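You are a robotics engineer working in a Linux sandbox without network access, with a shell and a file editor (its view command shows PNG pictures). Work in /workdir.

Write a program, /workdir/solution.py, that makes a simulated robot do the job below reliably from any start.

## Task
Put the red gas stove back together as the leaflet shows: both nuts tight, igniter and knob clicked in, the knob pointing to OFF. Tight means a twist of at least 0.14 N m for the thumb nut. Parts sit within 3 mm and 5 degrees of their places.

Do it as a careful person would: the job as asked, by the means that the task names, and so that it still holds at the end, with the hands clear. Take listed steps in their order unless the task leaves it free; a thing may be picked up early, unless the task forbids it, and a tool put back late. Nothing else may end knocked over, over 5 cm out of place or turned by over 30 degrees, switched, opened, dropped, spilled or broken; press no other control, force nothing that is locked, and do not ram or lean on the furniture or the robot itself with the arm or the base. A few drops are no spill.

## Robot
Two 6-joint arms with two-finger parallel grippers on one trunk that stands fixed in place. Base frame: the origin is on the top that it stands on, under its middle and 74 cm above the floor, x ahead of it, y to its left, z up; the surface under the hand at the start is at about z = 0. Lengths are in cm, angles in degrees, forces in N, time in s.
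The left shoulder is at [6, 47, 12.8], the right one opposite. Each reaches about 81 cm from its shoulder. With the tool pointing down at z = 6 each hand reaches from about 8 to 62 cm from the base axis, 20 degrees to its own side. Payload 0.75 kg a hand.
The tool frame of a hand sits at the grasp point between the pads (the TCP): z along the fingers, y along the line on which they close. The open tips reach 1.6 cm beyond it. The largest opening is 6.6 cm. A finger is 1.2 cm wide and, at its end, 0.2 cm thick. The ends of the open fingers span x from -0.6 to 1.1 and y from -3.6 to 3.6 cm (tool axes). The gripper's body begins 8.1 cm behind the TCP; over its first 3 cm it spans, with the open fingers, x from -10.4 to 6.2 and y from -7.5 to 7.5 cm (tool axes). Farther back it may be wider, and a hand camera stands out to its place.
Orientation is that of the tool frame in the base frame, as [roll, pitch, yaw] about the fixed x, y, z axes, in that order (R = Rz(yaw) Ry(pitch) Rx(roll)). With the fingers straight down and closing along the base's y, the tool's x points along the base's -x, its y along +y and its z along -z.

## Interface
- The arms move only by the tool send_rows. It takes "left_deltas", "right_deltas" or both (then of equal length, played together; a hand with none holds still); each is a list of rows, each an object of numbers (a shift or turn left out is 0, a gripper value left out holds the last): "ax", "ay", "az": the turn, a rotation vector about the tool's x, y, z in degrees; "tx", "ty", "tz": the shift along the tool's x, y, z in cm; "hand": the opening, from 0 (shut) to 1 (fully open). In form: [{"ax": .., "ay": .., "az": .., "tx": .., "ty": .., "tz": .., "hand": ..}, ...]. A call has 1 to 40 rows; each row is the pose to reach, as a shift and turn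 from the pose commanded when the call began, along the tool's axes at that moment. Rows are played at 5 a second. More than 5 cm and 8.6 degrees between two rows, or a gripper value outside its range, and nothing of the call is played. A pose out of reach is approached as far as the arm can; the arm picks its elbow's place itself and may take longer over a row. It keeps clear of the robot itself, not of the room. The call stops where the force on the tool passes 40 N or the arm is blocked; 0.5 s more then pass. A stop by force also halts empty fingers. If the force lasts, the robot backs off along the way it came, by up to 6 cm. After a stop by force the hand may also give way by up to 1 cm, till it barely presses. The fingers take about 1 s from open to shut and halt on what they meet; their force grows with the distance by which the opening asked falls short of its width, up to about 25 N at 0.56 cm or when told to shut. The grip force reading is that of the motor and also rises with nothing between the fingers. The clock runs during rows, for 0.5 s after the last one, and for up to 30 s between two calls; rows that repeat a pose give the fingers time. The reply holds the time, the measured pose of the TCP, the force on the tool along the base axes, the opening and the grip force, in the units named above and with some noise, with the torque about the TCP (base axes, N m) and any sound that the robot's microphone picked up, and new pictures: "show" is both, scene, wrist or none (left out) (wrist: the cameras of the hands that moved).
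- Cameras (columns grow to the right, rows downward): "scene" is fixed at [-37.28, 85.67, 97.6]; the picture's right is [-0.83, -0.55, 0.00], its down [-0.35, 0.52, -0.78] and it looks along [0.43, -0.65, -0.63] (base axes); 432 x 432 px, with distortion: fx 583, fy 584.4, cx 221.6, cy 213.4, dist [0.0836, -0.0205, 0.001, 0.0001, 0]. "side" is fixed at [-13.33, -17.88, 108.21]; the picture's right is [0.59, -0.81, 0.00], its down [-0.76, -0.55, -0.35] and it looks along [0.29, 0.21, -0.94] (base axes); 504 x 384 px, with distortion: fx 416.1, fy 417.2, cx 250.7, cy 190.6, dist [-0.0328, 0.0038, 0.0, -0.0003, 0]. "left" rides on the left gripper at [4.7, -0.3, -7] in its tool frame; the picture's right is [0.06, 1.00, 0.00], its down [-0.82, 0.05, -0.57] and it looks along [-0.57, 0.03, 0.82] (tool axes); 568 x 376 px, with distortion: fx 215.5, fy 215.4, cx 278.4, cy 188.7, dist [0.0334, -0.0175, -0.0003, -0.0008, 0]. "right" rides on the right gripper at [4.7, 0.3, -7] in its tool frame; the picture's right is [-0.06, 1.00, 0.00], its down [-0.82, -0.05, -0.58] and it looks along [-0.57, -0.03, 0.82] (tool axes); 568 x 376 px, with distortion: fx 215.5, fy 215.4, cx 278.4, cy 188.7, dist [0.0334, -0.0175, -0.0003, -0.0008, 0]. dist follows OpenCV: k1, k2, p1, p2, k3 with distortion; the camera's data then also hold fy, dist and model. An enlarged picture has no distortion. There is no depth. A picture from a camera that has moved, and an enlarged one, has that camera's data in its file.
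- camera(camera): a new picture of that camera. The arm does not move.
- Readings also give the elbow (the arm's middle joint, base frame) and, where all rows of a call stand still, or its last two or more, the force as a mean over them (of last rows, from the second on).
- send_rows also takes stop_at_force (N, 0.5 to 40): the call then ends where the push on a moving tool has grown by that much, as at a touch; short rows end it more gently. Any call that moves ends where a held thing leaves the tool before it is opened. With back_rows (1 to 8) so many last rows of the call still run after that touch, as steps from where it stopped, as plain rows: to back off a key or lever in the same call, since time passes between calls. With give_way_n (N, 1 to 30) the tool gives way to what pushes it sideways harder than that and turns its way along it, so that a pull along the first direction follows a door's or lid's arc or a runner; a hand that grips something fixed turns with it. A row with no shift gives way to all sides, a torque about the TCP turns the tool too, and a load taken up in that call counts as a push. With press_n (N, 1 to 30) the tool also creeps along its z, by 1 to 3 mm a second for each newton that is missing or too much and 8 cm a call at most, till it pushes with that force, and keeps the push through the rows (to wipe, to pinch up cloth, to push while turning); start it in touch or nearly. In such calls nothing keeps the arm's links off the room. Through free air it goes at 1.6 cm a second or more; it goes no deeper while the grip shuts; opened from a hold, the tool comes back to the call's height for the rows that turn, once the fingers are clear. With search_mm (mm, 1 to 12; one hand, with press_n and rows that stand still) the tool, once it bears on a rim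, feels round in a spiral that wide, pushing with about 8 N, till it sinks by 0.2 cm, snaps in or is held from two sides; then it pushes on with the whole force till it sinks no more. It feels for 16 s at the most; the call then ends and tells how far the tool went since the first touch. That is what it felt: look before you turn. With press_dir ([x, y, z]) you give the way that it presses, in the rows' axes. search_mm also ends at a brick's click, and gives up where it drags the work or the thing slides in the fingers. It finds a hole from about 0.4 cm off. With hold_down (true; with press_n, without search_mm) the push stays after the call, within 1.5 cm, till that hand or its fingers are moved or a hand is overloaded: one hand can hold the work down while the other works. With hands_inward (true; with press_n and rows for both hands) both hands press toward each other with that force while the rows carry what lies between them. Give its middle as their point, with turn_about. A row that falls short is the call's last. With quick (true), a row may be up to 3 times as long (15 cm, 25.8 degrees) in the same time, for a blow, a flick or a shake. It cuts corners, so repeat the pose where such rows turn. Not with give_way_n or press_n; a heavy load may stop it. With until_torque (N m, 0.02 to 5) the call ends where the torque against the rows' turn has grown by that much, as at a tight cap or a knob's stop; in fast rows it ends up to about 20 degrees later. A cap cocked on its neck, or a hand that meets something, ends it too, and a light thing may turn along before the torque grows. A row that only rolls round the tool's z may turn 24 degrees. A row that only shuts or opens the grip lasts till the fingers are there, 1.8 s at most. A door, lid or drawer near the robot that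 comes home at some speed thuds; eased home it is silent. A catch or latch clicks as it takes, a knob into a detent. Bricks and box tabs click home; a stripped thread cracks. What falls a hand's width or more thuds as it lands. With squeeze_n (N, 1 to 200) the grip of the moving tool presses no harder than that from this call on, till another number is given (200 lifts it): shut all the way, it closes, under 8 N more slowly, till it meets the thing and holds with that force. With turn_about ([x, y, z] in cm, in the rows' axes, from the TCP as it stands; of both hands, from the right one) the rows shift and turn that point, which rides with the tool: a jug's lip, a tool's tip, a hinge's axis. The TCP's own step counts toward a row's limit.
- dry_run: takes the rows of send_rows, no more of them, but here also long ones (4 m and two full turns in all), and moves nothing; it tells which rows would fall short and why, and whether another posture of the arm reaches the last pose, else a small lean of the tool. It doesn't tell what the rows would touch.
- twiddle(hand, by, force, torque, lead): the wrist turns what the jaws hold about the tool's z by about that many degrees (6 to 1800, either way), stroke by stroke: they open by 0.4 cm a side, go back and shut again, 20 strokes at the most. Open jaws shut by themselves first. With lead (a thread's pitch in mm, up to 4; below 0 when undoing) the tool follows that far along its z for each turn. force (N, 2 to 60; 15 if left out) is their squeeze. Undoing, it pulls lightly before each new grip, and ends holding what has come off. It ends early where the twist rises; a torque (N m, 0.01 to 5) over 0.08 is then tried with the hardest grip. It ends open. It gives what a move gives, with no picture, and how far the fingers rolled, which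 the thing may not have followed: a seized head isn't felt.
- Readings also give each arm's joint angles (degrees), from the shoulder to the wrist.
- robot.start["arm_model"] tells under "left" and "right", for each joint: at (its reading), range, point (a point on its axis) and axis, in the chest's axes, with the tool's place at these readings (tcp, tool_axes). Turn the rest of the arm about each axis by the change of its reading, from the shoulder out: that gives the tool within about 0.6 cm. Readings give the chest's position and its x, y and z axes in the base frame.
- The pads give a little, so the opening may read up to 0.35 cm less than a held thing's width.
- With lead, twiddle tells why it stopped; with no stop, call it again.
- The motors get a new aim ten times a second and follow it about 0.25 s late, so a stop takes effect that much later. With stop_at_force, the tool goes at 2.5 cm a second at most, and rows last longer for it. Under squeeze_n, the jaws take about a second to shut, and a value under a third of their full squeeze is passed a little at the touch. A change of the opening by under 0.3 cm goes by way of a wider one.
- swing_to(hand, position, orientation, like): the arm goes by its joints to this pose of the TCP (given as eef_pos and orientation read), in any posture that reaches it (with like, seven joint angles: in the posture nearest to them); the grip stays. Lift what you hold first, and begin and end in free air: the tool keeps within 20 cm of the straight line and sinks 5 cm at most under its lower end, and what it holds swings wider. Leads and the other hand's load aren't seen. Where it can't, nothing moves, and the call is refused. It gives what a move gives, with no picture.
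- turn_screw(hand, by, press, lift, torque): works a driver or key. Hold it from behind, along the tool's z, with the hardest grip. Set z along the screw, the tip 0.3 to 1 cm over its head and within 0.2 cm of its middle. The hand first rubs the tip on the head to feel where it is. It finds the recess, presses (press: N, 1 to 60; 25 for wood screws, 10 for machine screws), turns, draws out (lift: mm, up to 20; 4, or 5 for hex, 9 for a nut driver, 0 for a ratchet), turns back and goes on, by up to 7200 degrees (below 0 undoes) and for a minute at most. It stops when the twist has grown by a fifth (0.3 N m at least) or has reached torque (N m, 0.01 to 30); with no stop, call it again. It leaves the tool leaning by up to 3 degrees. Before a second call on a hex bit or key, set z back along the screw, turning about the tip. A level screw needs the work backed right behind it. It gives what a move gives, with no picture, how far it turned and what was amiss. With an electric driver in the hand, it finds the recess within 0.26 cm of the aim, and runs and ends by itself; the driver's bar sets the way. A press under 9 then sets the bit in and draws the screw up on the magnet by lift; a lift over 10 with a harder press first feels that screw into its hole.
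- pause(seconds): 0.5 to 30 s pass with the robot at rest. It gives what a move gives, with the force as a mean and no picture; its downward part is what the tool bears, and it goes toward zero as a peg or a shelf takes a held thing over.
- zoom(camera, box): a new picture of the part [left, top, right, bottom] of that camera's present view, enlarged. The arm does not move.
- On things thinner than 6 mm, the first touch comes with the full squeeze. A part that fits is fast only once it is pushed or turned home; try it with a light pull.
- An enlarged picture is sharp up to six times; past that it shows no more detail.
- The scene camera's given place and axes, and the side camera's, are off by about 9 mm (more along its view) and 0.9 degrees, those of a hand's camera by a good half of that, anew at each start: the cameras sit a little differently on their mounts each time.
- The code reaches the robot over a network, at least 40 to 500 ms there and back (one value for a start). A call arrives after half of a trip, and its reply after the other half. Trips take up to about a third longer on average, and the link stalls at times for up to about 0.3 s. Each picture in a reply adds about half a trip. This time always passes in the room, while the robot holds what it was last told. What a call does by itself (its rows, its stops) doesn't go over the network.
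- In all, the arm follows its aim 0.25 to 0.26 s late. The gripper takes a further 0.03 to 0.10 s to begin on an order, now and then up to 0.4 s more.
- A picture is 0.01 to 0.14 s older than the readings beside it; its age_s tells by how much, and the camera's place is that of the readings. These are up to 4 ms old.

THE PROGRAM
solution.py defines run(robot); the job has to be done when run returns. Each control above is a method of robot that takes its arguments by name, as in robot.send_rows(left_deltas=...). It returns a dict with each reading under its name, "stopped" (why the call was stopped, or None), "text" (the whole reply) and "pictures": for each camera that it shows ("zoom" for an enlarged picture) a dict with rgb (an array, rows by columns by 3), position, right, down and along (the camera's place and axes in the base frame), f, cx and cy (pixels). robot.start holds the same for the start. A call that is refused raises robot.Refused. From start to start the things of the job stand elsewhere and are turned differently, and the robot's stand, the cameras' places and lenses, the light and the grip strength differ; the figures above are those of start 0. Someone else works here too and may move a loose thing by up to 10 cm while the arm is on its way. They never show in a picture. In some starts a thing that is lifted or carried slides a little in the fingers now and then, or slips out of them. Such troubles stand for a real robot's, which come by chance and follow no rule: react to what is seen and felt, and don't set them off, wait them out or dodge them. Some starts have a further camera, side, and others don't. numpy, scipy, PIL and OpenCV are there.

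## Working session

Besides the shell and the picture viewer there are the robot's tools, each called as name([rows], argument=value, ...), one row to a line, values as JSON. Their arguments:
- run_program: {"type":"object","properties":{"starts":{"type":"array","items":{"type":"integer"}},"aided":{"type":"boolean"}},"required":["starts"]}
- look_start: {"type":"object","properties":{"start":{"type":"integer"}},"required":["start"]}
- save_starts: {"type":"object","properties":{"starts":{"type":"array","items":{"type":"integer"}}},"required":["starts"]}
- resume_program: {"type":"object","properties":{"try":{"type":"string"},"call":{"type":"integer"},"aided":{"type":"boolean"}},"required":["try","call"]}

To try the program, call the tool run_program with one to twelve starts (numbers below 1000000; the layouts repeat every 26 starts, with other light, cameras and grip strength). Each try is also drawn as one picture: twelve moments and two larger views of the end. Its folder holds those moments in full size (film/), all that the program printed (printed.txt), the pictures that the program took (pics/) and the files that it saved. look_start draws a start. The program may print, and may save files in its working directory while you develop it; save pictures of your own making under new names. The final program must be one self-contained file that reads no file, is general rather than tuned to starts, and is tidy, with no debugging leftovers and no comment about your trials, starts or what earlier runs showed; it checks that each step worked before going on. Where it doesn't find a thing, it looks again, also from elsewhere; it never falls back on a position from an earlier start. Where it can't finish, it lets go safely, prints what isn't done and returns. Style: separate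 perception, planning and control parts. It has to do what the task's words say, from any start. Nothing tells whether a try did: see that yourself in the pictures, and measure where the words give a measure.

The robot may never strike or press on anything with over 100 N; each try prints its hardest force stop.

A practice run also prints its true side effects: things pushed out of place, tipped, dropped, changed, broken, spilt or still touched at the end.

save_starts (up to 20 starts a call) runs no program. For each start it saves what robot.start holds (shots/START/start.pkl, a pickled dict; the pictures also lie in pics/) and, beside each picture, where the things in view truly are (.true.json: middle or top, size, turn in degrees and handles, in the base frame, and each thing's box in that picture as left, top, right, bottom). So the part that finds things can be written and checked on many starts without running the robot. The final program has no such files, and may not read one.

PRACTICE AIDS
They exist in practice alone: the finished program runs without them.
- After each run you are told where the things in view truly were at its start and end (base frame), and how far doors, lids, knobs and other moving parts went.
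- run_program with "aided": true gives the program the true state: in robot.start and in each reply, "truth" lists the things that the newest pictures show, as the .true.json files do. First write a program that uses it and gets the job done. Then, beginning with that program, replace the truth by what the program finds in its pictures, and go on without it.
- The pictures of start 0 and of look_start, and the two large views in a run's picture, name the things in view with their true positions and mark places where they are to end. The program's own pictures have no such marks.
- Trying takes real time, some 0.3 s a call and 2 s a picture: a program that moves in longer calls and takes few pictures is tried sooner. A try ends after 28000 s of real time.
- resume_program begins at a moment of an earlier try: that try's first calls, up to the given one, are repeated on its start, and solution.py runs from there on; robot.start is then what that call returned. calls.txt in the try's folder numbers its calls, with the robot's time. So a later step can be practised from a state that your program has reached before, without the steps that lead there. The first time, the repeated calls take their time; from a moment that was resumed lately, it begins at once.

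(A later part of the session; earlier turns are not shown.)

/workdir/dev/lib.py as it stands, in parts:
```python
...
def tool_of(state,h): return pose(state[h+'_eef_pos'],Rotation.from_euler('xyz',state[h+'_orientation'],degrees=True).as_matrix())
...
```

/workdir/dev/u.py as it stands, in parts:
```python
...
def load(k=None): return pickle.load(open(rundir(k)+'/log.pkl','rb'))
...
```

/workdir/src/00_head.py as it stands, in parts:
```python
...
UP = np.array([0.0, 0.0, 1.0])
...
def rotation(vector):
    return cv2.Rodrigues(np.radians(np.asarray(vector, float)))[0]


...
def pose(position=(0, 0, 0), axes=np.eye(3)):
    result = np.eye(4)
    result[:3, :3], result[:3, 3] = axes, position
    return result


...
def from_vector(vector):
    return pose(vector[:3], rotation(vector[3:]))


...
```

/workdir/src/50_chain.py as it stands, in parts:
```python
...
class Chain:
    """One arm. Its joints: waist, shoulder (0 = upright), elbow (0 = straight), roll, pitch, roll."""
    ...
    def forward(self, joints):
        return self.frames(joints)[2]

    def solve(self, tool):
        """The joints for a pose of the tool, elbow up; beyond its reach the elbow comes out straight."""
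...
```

View /workdir/view/a.png

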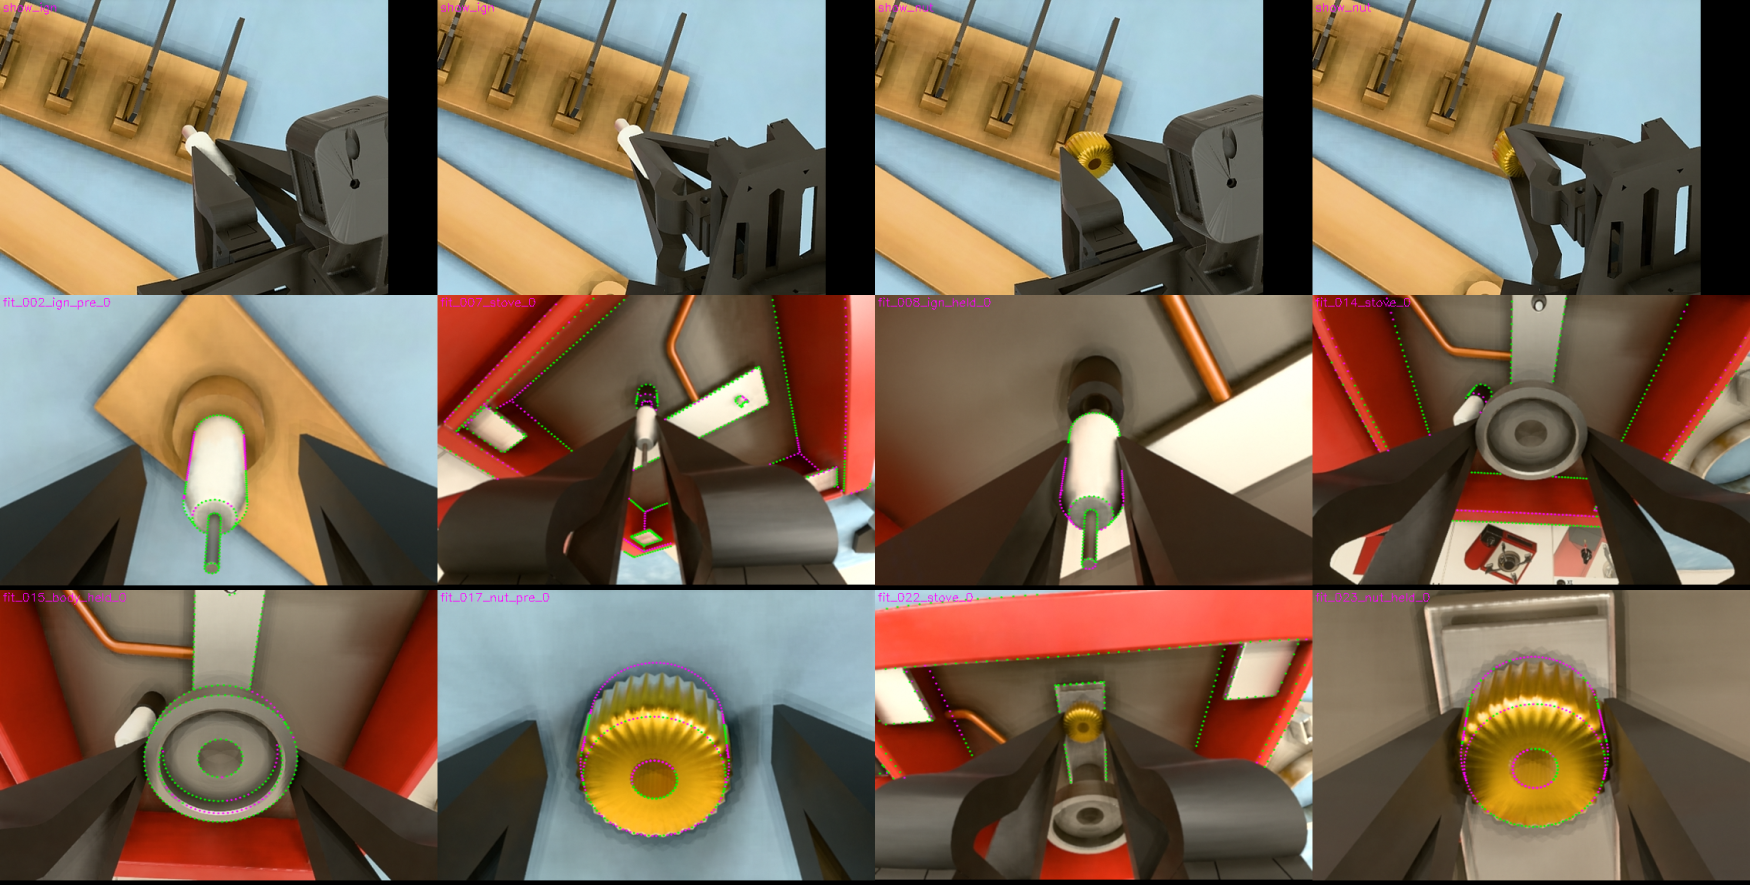

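```bash
cd /workdir/dev; cat > lag4.py <<'E'
from lib import *
np.set_printoptions(precision=2)
run,h,tag=sys.argv[1:4];lo,hi=map(int,sys.argv[4:6])
L=load(run);st=pickle.load(open('../shots/8/start.pkl','rb'));c=Chain(st['arm_model'][h],np.array(st['chest position']))
cmd=None;prev=None
for n,e in enumerate(L):
    a=e['args']
    if e['name']=='swing_to' and a['hand']==h: cmd=pose(a['position'],Rotation.from_euler('xyz',a['orientation'],degrees=True).as_matrix())
    if h+'_eef_pos' not in e['state']: continue
    T=tool_of(e['state'],h);q=c.solve(T)
    if h+'_deltas' in a:
        Q=[c.solve(cmd@from_vector([r[k] for k in('tx','ty','tz','ax','ay','az')])) for r in a[h+'_deltas']]
        if e['tag'].startswith(tag) and lo<=n<=hi: print(n,len(Q),'push',Q[-2]-prev,'relax',Q[-1]-prev,'moved',q-prev,rotation(-q[0]*UP)@(T[:3,3]-Tp[:3,3]))
        cmd=c.forward(Q[-1])
    prev=q;Tp=T
E
python3 lag4.py 010_start8 right put_ign 20 46;python3 lag4.py 010_start8 right put_nut 88 110
```

```text
20 28 push [ 25.09  91.1  -99.5   -0.1   67.61 -88.46] relax [ 25.09  89.34 -99.87  -0.11  67.85 -88.48] moved [ 25.02  91.33 -99.23  -0.2   67.8  -88.37] [ 28.6   12.6  -14.38]
22 6 push [ 0.23 -3.8   3.78  0.39 -4.46 -0.16] relax [ 0.07 -2.12  3.45  0.29 -4.24 -0.1 ] moved [ 0.14 -0.78  3.8   0.26 -4.23 -0.1 ] [ 0.14  0.23 -1.23]
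23 4 push [-0.01  0.39 -0.4  -0.19  0.26  0.02] relax [-0.01 -1.24 -0.4  -0.09  0.06  0.02] moved [-0.02  0.71  0.11 -0.07  0.09  0.09] [-0.14 -0.04 -0.74]
24 4 push [-0.01 -3.63 -0.4   0.02 -0.23  0.02] relax [-0.01 -2.06 -0.4   0.01 -0.11  0.02] moved [-0.01 -0.98  0.26  0.06 -0.48 -0.02] [0.16 0.01 0.82]
25 4 push [-0.01  0.35 -0.4  -0.08  0.35  0.02] relax [-0.01 -1.11 -0.4  -0.01  0.14  0.02] moved [-0.03  0.87 -0.39 -0.06  0.62 -0.02] [-0.15 -0.05 -0.64]
26 4 push [-0.01 -3.24 -0.4   0.22 -0.35  0.02] relax [-0.01 -1.85 -0.4   0.11 -0.21  0.02] moved [-0.11 -0.38 -0.11  0.08 -0.01 -0.12] [ 0.08 -0.08  0.43]
27 4 push [-0.01 -0.01 -0.4   0.4   0.03  0.02] relax [-0.01 -1.37 -0.4   0.3  -0.11  0.02] moved [-0.03  0.45 -0.01  0.41 -0.05 -0.06] [-0.02  0.12 -0.43]
28 4 push [-0.01 -3.18 -0.4  -0.15  0.13  0.02] relax [-0.01 -1.85 -0.4  -0.07 -0.04  0.02] moved [-0.01 -0.05 -0.46 -0.11  0.21  0.01] [ 0.11 -0.04  0.29]
31 4 push [-0.01 -1.67 -0.4   0.03  0.27  0.02] relax [-0.01 -1.67 -0.4   0.01  0.12  0.02] moved [-0.01  0.04  0.11  0.01  0.05 -0.01] [-0.06 -0.01 -0.1 ]
32 4 push [-0.01 -1.67 -0.4   0.11  0.17  0.02] relax [-0.01 -1.67 -0.4   0.04 -0.02  0.02] moved [-0.01 -0.06  0.01  0.2   0.14 -0.02] [-0.05  0.06  0.05]
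33 4 push [-0.01 -1.67 -0.4  -0.23 -0.3   0.02] relax [-0.01 -1.67 -0.4  -0.15 -0.16  0.02] moved [-0.01 -0.05  0.06 -0.   -0.11 -0.01] [ 0.02 -0.01  0.02]
34 4 push [-0.01 -1.67 -0.4  -0.25  0.03  0.02] relax [-0.01 -1.67 -0.4  -0.15 -0.1   0.02] moved [ 0.01  0.07 -0.15 -0.3  -0.01  0.03] [ 0.05 -0.1   0.01]
35 4 push [-0.01 -1.67 -0.4   0.24  0.23  0.02] relax [-0.01 -1.67 -0.4   0.17  0.05  0.02] moved [ 0.02 -0.   -0.11  0.11  0.31  0.02] [-0.07  0.05  0.06]
36 6 push [-0.01  0.41 -0.4   0.02 -0.57  0.02] relax [-0.01 -0.95 -0.4   0.02 -0.41  0.02] moved [ 0.01  0.69 -0.65 -0.1   0.07  0.02] [ 0.16 -0.02 -0.33]
37 6 push [-0.01  0.3  -0.4   0.02 -0.54  0.02] relax [-0.01 -1.07 -0.4   0.02 -0.38  0.02] moved [-0.02  0.15 -0.02  0.1  -0.03 -0.03] [ 0.    0.01 -0.13]
38 6 push [-0.01  0.3  -0.4   0.02 -0.54  0.02] relax [-0.01 -1.07 -0.4   0.02 -0.39  0.02] moved [-0.03  0.03  0.02  0.1  -0.05 -0.04] [ 0.01  0.   -0.04]
39 6 push [-0.01  0.28  0.31 -0.04 -0.2   0.02] relax [-0.01 -0.32 -0.06  0.02 -0.15  0.02] moved [-0.02  0.53  0.21  0.02 -0.05 -0.02] [-0.12 -0.01 -0.63]
40 6 push [-0.01  0.87  0.67 -0.1  -0.3   0.02] relax [-0.01 -0.32 -0.06  0.02 -0.15  0.02] moved [ 0.    0.44 -0.21  0.01  0.07  0.  ] [ 0.01  0.   -0.32]
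41 6 push [-0.01  1.46  1.03 -0.17 -0.4   0.02] relax [-0.01 -0.32 -0.06  0.02 -0.15  0.02] moved [-0.    0.12 -0.2   0.    0.18 -0.1 ] [ 0.    0.   -0.01]
42 6 push [-0.01  2.06  1.39 -0.23 -0.5   0.02] relax [-0.01 -0.32 -0.06  0.02 -0.15  0.02] moved [ 0.05 -0.14  0.69 -0.1  -0.56  0.04] [-0.06  0.01 -0.23]
44 2 push [-0.06 -0.18 -0.76  0.11  0.41 -0.02] relax [-0.06 -0.18 -0.76  0.11  0.41 -0.02] moved [ 0.    0.01  0.02  0.1  -0.03 -0.01] [ 0.    0.04 -0.02]
45 10 push [-0.01 -0.6  -7.85  0.02  7.4   0.09] relax [-0.01 -1.98 -7.51  0.02  7.25  0.08] moved [ 0.   -0.39 -6.93  0.09  7.11 -0.06] [0.06 0.03 4.  ]
46 24 push [-73.99 -66.82  70.32  -0.51  -6.2   -0.83] relax [-73.99 -66.82  70.32  -0.51  -6.2   -0.83] moved [-74.12 -65.05  70.18  -0.43  -6.3   -1.12] [ 11.6  -53.4   11.66]
88 20 push [  30.2    93.24 -100.78    5.21   65.83  -22.02] relax [  30.12   91.48 -101.18    5.23   66.09  -21.91] moved [  30.34   93.22 -100.52    5.22   65.87  -21.85] [ 30.76  17.15 -15.56]
90 6 push [-0.89 -3.69  4.26  1.05 -3.79 -0.98] relax [-0.72 -1.97  3.91  0.92 -3.59 -0.85] moved [-0.72 -0.92  4.77  0.93 -3.83 -0.9 ] [-0.33 -0.4  -1.56]
91 4 push [-0.05  0.45 -0.52  0.28 -0.21  0.05] relax [-0.05 -1.17 -0.52  0.15 -0.07  0.05] moved [-0.    0.88 -0.62  0.13  0.47 -0.13] [-0.02  0.05 -0.53]
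92 4 push [-0.05 -3.36 -0.52  0.17  0.07  0.05] relax [-0.05 -1.83 -0.52  0.03 -0.07  0.05] moved [ 0.   -0.1  -0.36  0.11  0.18  0.05] [0.09 0.04 0.29]
93 4 push [-0.05 -1.6  -0.52 -0.24  0.32  0.05] relax [-0.05 -1.6  -0.52 -0.11  0.08  0.05] moved [-0.03  0.03 -0.57 -0.2   0.24  0.04] [ 0.14 -0.1   0.26]
94 4 push [-0.05  0.27 -0.52  0.31  0.56  0.05] relax [-0.05 -1.29 -0.52  0.2   0.33  0.05] moved [ 0.    0.96 -0.45  0.2   0.56 -0.05] [-0.13  0.07 -0.7 ]
95 4 push [-0.05 -3.57 -0.52  0.03  0.36  0.05] relax [-0.05 -2.11 -0.52  0.    0.15  0.05] moved [-0.01 -0.91  0.24 -0.04  0.   -0.03] [ 0.01 -0.03  0.76]
96 4 push [-0.05  0.12 -0.52  0.19  0.24  0.05] relax [-0.05 -1.25 -0.52  0.08 -0.01  0.05] moved [-0.    0.61 -0.33  0.08  0.29  0.07] [-0.04  0.02 -0.42]
99 4 push [ 1.36 -5.28  3.76 -3.54 -3.84  1.53] relax [ 1.19 -3.97  3.48 -3.43 -3.62  1.4 ] moved [ 1.11 -2.02  3.6  -3.45 -3.6   1.4 ] [ 0.02 -0.11 -0.02]
100 4 push [-0.03 -1.7  -0.45  0.45  0.54  0.04] relax [-0.03 -1.7  -0.45  0.35  0.34  0.04] moved [-0.01 -0.15  0.2   0.47  0.13 -0.05] [-0.11  0.15  0.05]
101 4 push [-0.03 -1.7  -0.45 -0.19  0.34  0.04] relax [-0.03 -1.7  -0.45 -0.11  0.09  0.04] moved [-0.01 -0.02  0.01  0.    0.   -0.01] [-0.01 -0.01  0.01]
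102 4 push [-0.03 -1.7  -0.45 -0.19  0.37  0.04] relax [-0.03 -1.7  -0.45 -0.09  0.1   0.04] moved [-0.    0.02  0.53 -0.05 -0.15  0.07] [-0.17 -0.02 -0.3 ]
103 4 push [-0.03 -3.39 -0.45 -0.   -0.5   0.04] relax [-0.03 -2.03 -0.45 -0.03 -0.18  0.04] moved [-0.01 -0.25 -0.18 -0.06 -0.24  0.02] [ 0.19 -0.03  0.34]
104 4 push [-0.03 -1.71 -0.45  0.14  0.55  0.04] relax [-0.03 -1.71 -0.45  0.04  0.23  0.04] moved [-0.01 -0.09  0.18  0.02  0.13 -0.02] [-0.11 -0.   -0.01]
105 6 push [-0.03  0.39 -0.45 -0.02 -0.58  0.04] relax [-0.03 -1.   -0.45 -0.02 -0.25  0.04] moved [-0.01  0.68  0.05 -0.16 -0.58 -0.05] [ 0.1  -0.07 -0.69]
106 3 push [-0.03 -0.18 -0.45 -0.02 -0.35  0.04] relax [-0.03 -1.56 -0.45 -0.03 -0.03  0.04] moved [-0.   -0.1   0.15  0.   -0.05 -0.01] [-0.03 -0.    0.02]
```

```bash
cd /workdir && ls -la . src exp dev runs && wc -l src/*.py exp/*.py dev/*.py
```

```text
.:
total 100
drwxr-xr-x 11 agent agent  4096 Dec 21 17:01 .
drwxr-xr-x 22 root  root   4096 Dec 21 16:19 ..
drwxr-xr-x  2 agent agent  4096 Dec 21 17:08 __pycache__
drwxr-xr-x  2 agent agent  4096 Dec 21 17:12 dev
drwxr-xr-x  2 agent agent  4096 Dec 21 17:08 exp
-rwxr-xr-x  1 agent agent   130 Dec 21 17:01 mk.sh
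drwxr-xr-x  2 agent agent  4096 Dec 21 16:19 pics
drwxr-xr-x 12 agent agent  4096 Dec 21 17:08 runs
drwxr-xr-x 35 agent agent  4096 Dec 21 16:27 shots
-rw-r--r--  1 agent agent 46598 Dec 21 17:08 solution.py
drwxr-xr-x  2 agent agent  4096 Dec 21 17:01 src
drwxr-xr-x  3 agent agent  4096 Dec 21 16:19 start0
drwxr-xr-x  2 agent agent  4096 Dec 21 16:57 view

dev:
total 34680
drwxr-xr-x  2 agent agent     4096 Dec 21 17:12 .
drwxr-xr-x 11 agent agent     4096 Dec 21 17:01 ..
-rw-r--r--  1 agent agent 35364054 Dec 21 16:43 kin.pkl
-rw-r--r--  1 agent agent      894 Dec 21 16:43 kin.py
-rw-r--r--  1 agent agent     1883 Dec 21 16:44 kin2.py
-rw-r--r--  1 agent agent     1185 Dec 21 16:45 kin3.py
-rw-r--r--  1 agent agent      792 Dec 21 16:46 kin4.py
-rw-r--r--  1 agent agent      792 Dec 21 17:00 lag.py
-rw-r--r--  1 agent agent     1226 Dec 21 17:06 lag2.py
-rw-r--r--  1 agent agent     1149 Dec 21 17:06 lag3.py
-rw-r--r--  1 agent agent      850 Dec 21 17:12 lag4.py
-rw-r--r--  1 agent agent     5798 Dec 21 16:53 lib.py
-rw-r--r--  1 agent agent     1035 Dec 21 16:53 m_finger.py
-rw-r--r--  1 agent agent     1237 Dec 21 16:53 m_finger2.py
-rw-r--r--  1 agent agent     4563 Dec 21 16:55 m_parts.py
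-rw-r--r--  1 agent agent     2338 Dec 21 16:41 m_stove.py
-rw-r--r--  1 agent agent     1513 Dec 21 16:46 m_stove2.py
-rw-r--r--  1 agent agent      833 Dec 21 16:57 o1.txt
-rw-r--r--  1 agent agent      763 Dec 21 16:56 o2.txt
-rw-r--r--  1 agent agent      997 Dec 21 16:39 ortho.py
-rw-r--r--  1 agent agent     1533 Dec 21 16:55 part_body.pkl
-rw-r--r--  1 agent agent     1187 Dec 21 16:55 part_cap.pkl
-rw-r--r--  1 agent agent     1326 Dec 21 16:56 part_ign.pkl
-rw-r--r--  1 agent agent     1267 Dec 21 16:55 part_knob.pkl
-rw-r--r--  1 agent agent      876 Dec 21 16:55 part_nut.pkl
-rw-r--r--  1 agent agent     1201 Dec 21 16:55 part_plate.pkl
-rw-r--r--  1 agent agent     1632 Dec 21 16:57 part_prong.pkl
-rw-r--r--  1 agent agent     1187 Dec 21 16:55 part_ring.pkl
-rw-r--r--  1 agent agent     1009 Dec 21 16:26 reach.py
-rw-r--r--  1 agent agent      503 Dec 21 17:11 sh.py
-rw-r--r--  1 agent agent     5899 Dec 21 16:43 stove.pkl
-rw-r--r--  1 agent agent      959 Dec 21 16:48 stove2.pkl
-rw-r--r--  1 agent agent      647 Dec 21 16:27 truth.py
-rw-r--r--  1 agent agent     2039 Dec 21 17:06 u.py

exp:
total 48
drwxr-xr-x  2 agent agent 4096 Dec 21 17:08 .
drwxr-xr-x 11 agent agent 4096 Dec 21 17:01 ..
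-rw-r--r--  1 agent agent 3378 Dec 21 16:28 base.py
-rw-r--r--  1 agent agent  963 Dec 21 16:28 e1.py
-rw-r--r--  1 agent agent 2704 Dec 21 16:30 e2.py
-rw-r--r--  1 agent agent 1730 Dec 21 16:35 e3.py
-rw-r--r--  1 agent agent 1217 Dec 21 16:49 e4.py
-rw-r--r--  1 agent agent 2960 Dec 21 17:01 e5.py
-rw-r--r--  1 agent agent 1403 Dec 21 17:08 e6.py
-rw-r--r--  1 agent agent 1149 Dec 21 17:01 harness.py
-rw-r--r--  1 agent agent 5108 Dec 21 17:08 proto.py

runs:
total 48
drwxr-xr-x 12 agent agent 4096 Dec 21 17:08 .
drwxr-xr-x 11 agent agent 4096 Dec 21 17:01 ..
drwxr-xr-x  4 agent agent 4096 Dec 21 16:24 003_start8
drwxr-xr-x  4 agent agent 4096 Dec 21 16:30 005_start8
drwxr-xr-x  4 agent agent 4096 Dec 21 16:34 006_start8
drwxr-xr-x  4 agent agent 4096 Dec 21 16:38 007_start8
drwxr-xr-x  4 agent agent 4096 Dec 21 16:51 008_start34
drwxr-xr-x  4 agent agent 4096 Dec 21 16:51 008_start8
drwxr-xr-x  4 agent agent 4096 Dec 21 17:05 009_start34
drwxr-xr-x  4 agent agent 4096 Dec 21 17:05 009_start60
drwxr-xr-x  4 agent agent 4096 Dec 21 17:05 009_start8
drwxr-xr-x  4 agent agent 4096 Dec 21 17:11 010_start8

src:
total 60
drwxr-xr-x  2 agent agent 4096 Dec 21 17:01 .
drwxr-xr-x 11 agent agent 4096 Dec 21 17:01 ..
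-rw-r--r--  1 agent agent 2352 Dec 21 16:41 00_head.py
-rw-r--r--  1 agent agent 7787 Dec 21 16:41 10_solids.py
-rw-r--r--  1 agent agent 5552 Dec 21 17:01 20_models.py
-rw-r--r--  1 agent agent 9051 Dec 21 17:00 30_edges.py
-rw-r--r--  1 agent agent 2821 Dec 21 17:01 40_calibration.py
-rw-r--r--  1 agent agent 2427 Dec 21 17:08 50_chain.py
-rw-r--r--  1 agent agent 8948 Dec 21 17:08 70_arm.py
   96 src/00_head.py
  158 src/10_solids.py
  124 src/20_models.py
  167 src/30_edges.py
   56 src/40_calibration.py
   46 src/50_chain.py
  183 src/70_arm.py
   63 exp/base.py
   17 exp/e1.py
   36 exp/e2.py
   32 exp/e3.py
   25 exp/e4.py
   45 exp/e5.py
   20 exp/e6.py
   22 exp/harness.py
   81 exp/proto.py
   14 dev/kin.py
   33 dev/kin2.py
   15 dev/kin3.py
   11 dev/kin4.py
   14 dev/lag.py
   19 dev/lag2.py
   19 dev/lag3.py
   15 dev/lag4.py
   80 dev/lib.py
   15 dev/m_finger.py
   21 dev/m_finger2.py
   73 dev/m_parts.py
   29 dev/m_stove.py
   20 dev/m_stove2.py
   14 dev/ortho.py
   15 dev/reach.py
    9 dev/sh.py
   12 dev/truth.py
   28 dev/u.py
 1627 total
```

```bash
cd /workdir && cat src/00_head.py src/10_solids.py src/20_models.py
```

```text
"""Reassembles the red gas stove with two arms, in the order of its leaflet.

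Lengths are in cm, angles in degrees, poses are 4 x 4 matrices in the base frame.
"""
import itertools
from dataclasses import dataclass, field

import cv2
import numpy as np
from scipy.optimize import least_squares
from scipy.spatial import ConvexHull
from scipy.spatial.transform import Rotation


# ======================================================================================
# Geometry
# ======================================================================================

UP = np.array([0.0, 0.0, 1.0])


def unit(v):
    v = np.asarray(v, float)
    return v / np.maximum(np.linalg.norm(v, axis=-1, keepdims=True), 1e-12)


def wrap(angle, period=360.0):
    return (angle + period / 2) % period - period / 2


def rotation(vector):
    return cv2.Rodrigues(np.radians(np.asarray(vector, float)))[0]


def rotation_vector(matrix):
    return np.degrees(Rotation.from_matrix(matrix[:3, :3]).as_rotvec())


def pose(position=(0, 0, 0), axes=np.eye(3)):
    result = np.eye(4)
    result[:3, :3], result[:3, 3] = axes, position
    return result


def shift(x=0.0, y=0.0, z=0.0):
    return pose((x, y, z))


def turn(x=0.0, y=0.0, z=0.0):
    return pose(axes=rotation((x, y, z)))


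def inverse(frame):
    return pose(-frame[:3, :3].T @ frame[:3, 3], frame[:3, :3].T)


def apply(frame, points):
    return np.asarray(points, float) @ frame[:3, :3].T + frame[:3, 3]


def from_vector(vector):
    return pose(vector[:3], rotation(vector[3:]))


def to_vector(frame):
    return np.r_[frame[:3, 3], rotation_vector(frame)]


def heading(vector):
    return np.degrees(np.arctan2(vector[1], vector[0]))


def yaw_of(frame):
    return heading(frame[:3, 0])


def tilt_of(frame):
    return np.degrees(np.arccos(np.clip(frame[2, 2], -1, 1)))


def distance(a, b):
    return float(np.linalg.norm(np.asarray(a, float) - b))


def blend(a, b, share):
    """The pose that share of the way from a to b."""
    return pose(a[:3, 3] + share * (b[:3, 3] - a[:3, 3]),
                a[:3, :3] @ rotation(share * rotation_vector(inverse(a) @ b)))


def swing_between(a, b):
    """The smallest rotation that takes direction a to direction b."""
    axis = np.cross(a, b)
    return rotation(unit(axis) * np.degrees(np.arctan2(np.linalg.norm(axis), np.dot(a, b))))


# ======================================================================================
# Solids: shapes that can be hit by rays and that know their outline
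# ======================================================================================

PAINTS = {
    'table': (110, 145, 165), 'red': (190, 45, 30), 'steel': (190, 186, 172),
    'cast': (130, 126, 115), 'floor': (88, 75, 58), 'black': (44, 41, 36),
    'brass': (190, 150, 25), 'wood': (180, 132, 62), 'white': (222, 220, 214),
    'copper': (200, 105, 30), 'finger': (32, 29, 25), 'unknown': (128, 128, 128),
}
PAINT_NAMES = list(PAINTS)
PAINT_COLOURS = np.array(list(PAINTS.values()), float)


class Block:
    """A convex solid given by its corners; bevel is the radius of its edges."""

    def __init__(self, corners, paint, bevel=0.0, traced=True):
        self.corners = np.asarray(corners, float)
        self.paint, self.bevel, self.traced = PAINT_NAMES.index(paint), bevel, traced
        hull = ConvexHull(self.corners)
        normals = hull.equations[:, :3]
        self.planes = np.unique(hull.equations.round(6), axis=0)
        edges = {}
        for i, neighbours in enumerate(hull.neighbors):
            for j in neighbours:
                if j > i and normals[i] @ normals[j] < 0.9999:
                    ends = tuple(sorted(set(hull.simplices[i]) & set(hull.simplices[j])))
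                    edges[ends] = (normals[i], normals[j])
        self.edges = [(*self.corners[list(ends)], *edges[ends]) for ends in sorted(edges)]
        self.centre = self.corners.mean(0)
        self.radius = np.linalg.norm(self.corners - self.centre, axis=1).max()

    def hit(self, eye, rays):
        normals = self.planes[:, :3]
        slope = rays @ normals.T
        reach = -(normals @ eye + self.planes[:, 3]) / np.where(np.abs(slope) < 1e-12, 1e-12, slope)
        enter = np.where(slope <= -1e-12, reach, -np.inf)
        leave = np.where(slope > -1e-12, reach, np.inf).min(1)
        depth = enter.max(1)
        return np.where((depth < leave) & (depth > 0), depth, np.inf), normals[enter.argmax(1)]

    def outline(self, eye, step):
        """Yields (points on the sharp edge, tangents, points as they appear) for each edge."""
        for a, b, first, second in self.edges:
            facing = int(first @ (eye - a) > 0) + int(second @ (eye - a) > 0)
            if facing == 0:
                continue
            count = max(1, int(distance(a, b) / step + 0.37))
            points = a + np.outer((np.arange(count) + 0.5) / count, b - a)
            tangents = np.tile(unit(b - a), (count, 1))
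            seen = points
            if self.bevel and facing == 1:
                outward = unit(np.cross(b - a, a - eye))
                outward *= np.sign(outward @ (first + second))
                seen = points + self.bevel * (outward - (first + second) / (1 + first @ second))
            yield points, tangents, seen


class Lathe:
    """A solid of revolution about an upright axis; its (radius, z) profile runs anticlockwise."""

    bevel = 0.0

    def __init__(self, profile, paint, at=(0, 0), traced=True):
        self.profile = np.asarray(profile, float)
        self.paint, self.traced = PAINT_NAMES.index(paint), traced
        self.axis = np.array([at[0], at[1], 0.0])
        low, high = self.profile[:, 1].min(), self.profile[:, 1].max()
        self.centre = self.axis + UP * (low + high) / 2
        self.radius = np.hypot(self.profile[:, 0].max(), (high - low) / 2)

    def hit(self, eye, rays):
        eye = eye - self.axis
        best, normals = np.full(len(rays), np.inf), np.zeros((len(rays), 3))
        climb = np.where(np.abs(rays[:, 2]) < 1e-9, 1e-9, rays[:, 2])
        for (r0, z0), (r1, z1) in zip(self.profile, self.profile[1:]):
            if abs(z1 - z0) < 1e-6:
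                roots = [(z0 - eye[2]) / climb]
            else:
                taper = (r1 - r0) / (z1 - z0)
                level = r0 + taper * (eye[2] - z0)
                a = (rays[:, :2] ** 2).sum(1) - (taper * climb) ** 2
                a = np.where(np.abs(a) < 1e-12, 1e-12, a)
                b = rays[:, :2] @ eye[:2] - taper * level * climb
                square = b * b - a * (eye[:2] @ eye[:2] - level ** 2)
                root = np.sqrt(np.abs(square))
                roots = [np.where(square > 0, (-b + sign * root) / a, -1.0) for sign in (-1, 1)]
            outward, upward = unit((z1 - z0, r0 - r1))
            for depth in roots:
                points = eye + depth[:, None] * rays
                radius = np.hypot(points[:, 0], points[:, 1])
                found = ((depth > 0) & (depth < best)
                         & (radius > min(r0, r1) - 1e-5) & (radius < max(r0, r1) + 1e-5)
                         & (points[:, 2] > min(z0, z1) - 1e-5) & (points[:, 2] < max(z0, z1) + 1e-5))
                best[found] = depth[found]
                normals[found, :2] = outward * unit(points[found, :2])
                normals[found, 2] = upward
        return best, normals

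    def outline(self, eye, step):
        eye = eye - self.axis
        closed = np.array_equal(self.profile[0], self.profile[-1])
        for radius, z in self.profile[int(closed):]:
            if radius > 0:
                count = max(12, int(2 * np.pi * radius / step))
                angle = np.arange(count) * 2 * np.pi / count
                cos, sin = np.cos(angle), np.sin(angle)
                points = self.axis + np.c_[radius * cos, radius * sin, np.full(count, z)]
                yield points, np.c_[-sin, cos, np.zeros(count)], points
        for (r0, z0), (r1, z1) in zip(self.profile, self.profile[1:]):
            if z1 - z0 < 0.05:
                continue
            cos = (r0 + (r1 - r0) / (z1 - z0) * (eye[2] - z0)) / max(np.hypot(*eye[:2]), 1e-6)
            if abs(cos) >= 1:
                continue
            count = max(1, int((z1 - z0) / step + 0.37))
            for sign in (-1, 1):
                angle = np.arctan2(eye[1], eye[0]) + sign * np.arccos(cos)
                radial = np.array([np.cos(angle), np.sin(angle), 0.0])
                a, b = (r0 + 0.002) * radial + z0 * UP, (r1 + 0.002) * radial + z1 * UP
                points = self.axis + a + np.outer((np.arange(count) + 0.5) / count, b - a)
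                yield points, np.tile(unit(b - a), (count, 1)), points


def box(x, y, z, paint, frame=np.eye(4), **options):
    return Block(apply(frame, list(itertools.product(x, y, z))), paint, **options)


def slab(outline, y, paint, **options):
    """A convex (x, z) outline drawn out along y."""
    return Block([(x, side, z) for x, z in outline for side in y], paint, **options)


def rod(radius, z, paint, **options):
    return Lathe([(0, z[0]), (radius, z[0]), (radius, z[1]), (0, z[1])], paint, **options)


def cast_rays(bodies, eye, rays):
    """Depth, paint, normal and body number of what each unit ray meets first, else of the table."""
    with np.errstate(divide='ignore'):
        depth = np.where(rays[:, 2] < 0, (eye[2] + 1.0) / -rays[:, 2], np.inf)
    paint, owner = np.zeros(len(rays), int), np.full(len(rays), -1)
    normal = np.tile(UP, (len(rays), 1))
    for number, (solids, frame) in enumerate(bodies):
        origin, local = apply(inverse(frame), eye), rays @ frame[:3, :3]
        for solid in solids:
            offset = solid.centre - origin
            near = np.flatnonzero(offset @ offset - (local @ offset) ** 2 <= solid.radius ** 2 + 1e-6)
            if len(near):
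                reach, facing = solid.hit(origin, local[near])
                first = reach < depth[near]
                near = near[first]
                depth[near], paint[near], owner[near] = reach[first], solid.paint, number
                normal[near] = facing[first] @ frame[:3, :3].T
    return depth, paint, normal, owner




# ======================================================================================
# Models of the hand, the stove and its parts; each part's origin is under its middle
# ======================================================================================

FULL_OPENING = 6.6
TIPS = np.array([0.3, 0.0, 1.6])


def finger_section(opening, side, z, x, y):
    return [(TIPS[0] + a, side * (opening / 2 + b), z) for a in x for b in y]


def finger_solids(opening):
    """Both fingers in the tool's frame."""
    solids = []
    for side in (-1, 1):
        end = finger_section(opening, side, TIPS[2], (-0.5, 0.5), (0.0, 0.17))
        middle = finger_section(opening, side, -2.5, (-1.93, 1.29), (0.39, 1.94))
        root = (finger_section(opening, side, -4.3, (-2.6, 1.65), (0.55, 2.7))
                + finger_section(opening, side, -5.4, (-3.0, 2.6), (0.6, 2.8))
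                + finger_section(opening, side, -8.0, (-3.0, 2.6), (0.6, 2.8)))
        solids += [Block(end + middle, 'finger'), Block(middle + root, 'finger', traced=False)]
    return solids


def hole(radius, z, at=(0, 0)):
    return Lathe([(radius, z + 0.01), (0, z + 0.01)], 'unknown', at=at)


# The stove's origin is under the burner, x points to the gas canister and -y to the word OFF.
FOOT, FLOOR, BRACKET, SOCKET_TOP, LEDGE, RIM, SHAFT_TOP = 1.46, 1.74, 2.54, 3.86, 5.9, 6.5, 7.65
STUDS = (0.0, -5.8), (0.0, 5.8)
SOCKET, SHAFT = (4.0, 0.0), (14.87, -7.25)
STUD_TOP = 3.48


def case_solids():
    well, walls = 9.45, (FOOT, RIM)
    arch = [(14.8 + 4.7 * np.cos(a), 4.22 + 4.23 * np.sin(a)) for a in np.linspace(0, np.pi, 17)]
    solids = [box((-well, well), (-well, well), (FOOT, FLOOR), 'floor'),
              box((-1.58, 1.58), (-7.6, 7.6), (BRACKET - 0.2, BRACKET), 'steel'),
              box((10.12, 19.54), (-11.3, -4.51), (FOOT, RIM - 0.03), 'black', bevel=0.2),
              slab([(10.1, FOOT), (19.5, FOOT), *arch], (-4.34, 11.27), 'red', traced=False),
              Lathe([(0.75, FLOOR), (0.75, SOCKET_TOP), (0.345, SOCKET_TOP), (0.345, 2.5), (0, 2.5)], 'black', SOCKET),
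              Lathe([(0.39, BRACKET), (0.39, 3.1), (0.27, 3.4), (0, 3.4)], 'brass'),
              Lathe([(0.29, RIM), (0.29, SHAFT_TOP - 0.15), (0.2, SHAFT_TOP), (0, SHAFT_TOP)], 'brass', SHAFT)]
    for side, stud in zip((-1, 1), STUDS):
        solids += [box((-10.12, 10.12), (side * well, side * 11.3), walls, 'red', bevel=0.1),
                   box((side * well, side * 10.12), (-well, well), walls, 'red', bevel=0.1),
                   Lathe([(0.285, BRACKET), (0.285, STUD_TOP - 0.15), (0.2, STUD_TOP), (0, STUD_TOP)], 'steel', stud),
                   *(box((end * 7.04, end * well), (side * 7.04, side * well), (LEDGE - 0.1, LEDGE), 'steel')
                     for end in (-1, 1))]
    return solids


def body_solids():
    return [box((-1.39, 1.39), (-7.2, 7.2), (0, 0.26), 'cast'), *(hole(0.39, 0.26, stud) for stud in STUDS),
            Lathe([(1.33, 0.26), (1.33, 3.72), (2.8, 3.72), (2.8, 4.8), (2.27, 4.8), (2.27, 4.04),
                   (0.9, 4.04), (0.9, 0.4), (0, 0.4)], 'cast')]


SLOTS = [turn(z=45 + 90 * n) @ shift(10.02) @ turn(z=180) for n in range(4)]
PLATE_TOP, SLOT_TOP = 0.25, 1.47


def plate_solids():
    solids = [box((-9.25, 9.25), (-9.25, 9.25), (PLATE_TOP - 0.05, PLATE_TOP), 'steel'), hole(5.19, PLATE_TOP),
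              Lathe([(5.5, PLATE_TOP), (5.5, 2.0), (5.19, 2.0), (5.19, PLATE_TOP + 0.02)], 'steel')]
    for slot in SLOTS:
        solids += [box((-1.43, 1.43), (-0.5, 0.5), (PLATE_TOP, SLOT_TOP), 'steel', slot),
                   box((-1.24, 1.24), (-0.29, 0.29), (SLOT_TOP, SLOT_TOP + 0.01), 'unknown', slot)]
    return solids


def ring_solids():
    return [Lathe([(1.62, 0), (2.2, 0), (2.2, 0.5), (2.75, 0.5), (2.9, 1.7), (1.62, 1.7), (1.62, 0)], 'brass')]


def cap_solids():
    return [Lathe([(0, 0), (1.55, 0), (1.55, 0.46), (2.8, 0.46), (2.8, 1.26), (0, 1.6)], 'black')]


def knob_solids():
    """The pointer lies along +x."""
    return [rod(1.8, (0, 1.18), 'black'), box((-1.71, 1.71), (-0.55, 0.55), (0.9, 2.8), 'black', bevel=0.2),
            box((0.2, 1.47), (-0.16, 0.16), (2.8, 2.81), 'white')]


def nut_solids():
    return [Lathe([(0.32, 0), (1.07, 0), (1.07, 1.3), (1.0, 1.6), (0.32, 1.6), (0.32, 0)], 'brass'), hole(0.32, 1.58)]


def igniter_solids():
    return [Lathe([(0, 0), (0.3, 0), (0.3, 1.05), (0, 1.05)], 'unknown', traced=False),
            Lathe([(0, 1.05), (0.6, 1.05), (0.6, 3.78), (0.4, 4.2), (0, 4.2)], 'white'), rod(0.11, (4.2, 5.5), 'cast')]


def prong_solids():
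    """The origin is under the tab and the long arm lies along +x."""
    sides = (-0.15, 0.15)
    return [slab([(-1.1, 0), (1.1, 0), (1.1, 1.9), (-1.1, 1.9)], sides, 'black'),
            slab([(-1.1, 1.83), (1.1, 1.83), (2.0, 3.24), (2.0, 4.3), (-2.0, 4.3), (-2.0, 3.01)], sides, 'black'),
            slab([(1.99, 3.24), (6.0, 3.74), (6.0, 4.3), (1.99, 4.3)], sides, 'black')]


IGNITER_IN_BOARD = shift(z=0.8)
PRONGS_IN_RACK = [shift(y=y, z=1.2) for y in (-6, -2, 2, 6)]


def board_solids():
    """The origin is under the igniter's holder."""
    return [box((-14.5, 2.5), (-2.2, 2.2), (0, 0.5), 'wood'), rod(1.1, (0.5, 1.86), 'wood')]


def rack_solids():
    return [box((-2.5, 4.5), (-8, 8), (0, 1.12), 'wood'),
            *(box((-1.63, 1.63), (-0.68, 0.68), (-0.08, 1.15), 'wood', seat) for seat in PRONGS_IN_RACK)]


def leaflet_solids():
    """The origin is at the middle of its foot; it leans toward +x."""
    return [slab([(0, 0), (0.4, 0), (13.6, 26.3), (13.2, 26.5)], (-21, 21), 'white')]
```

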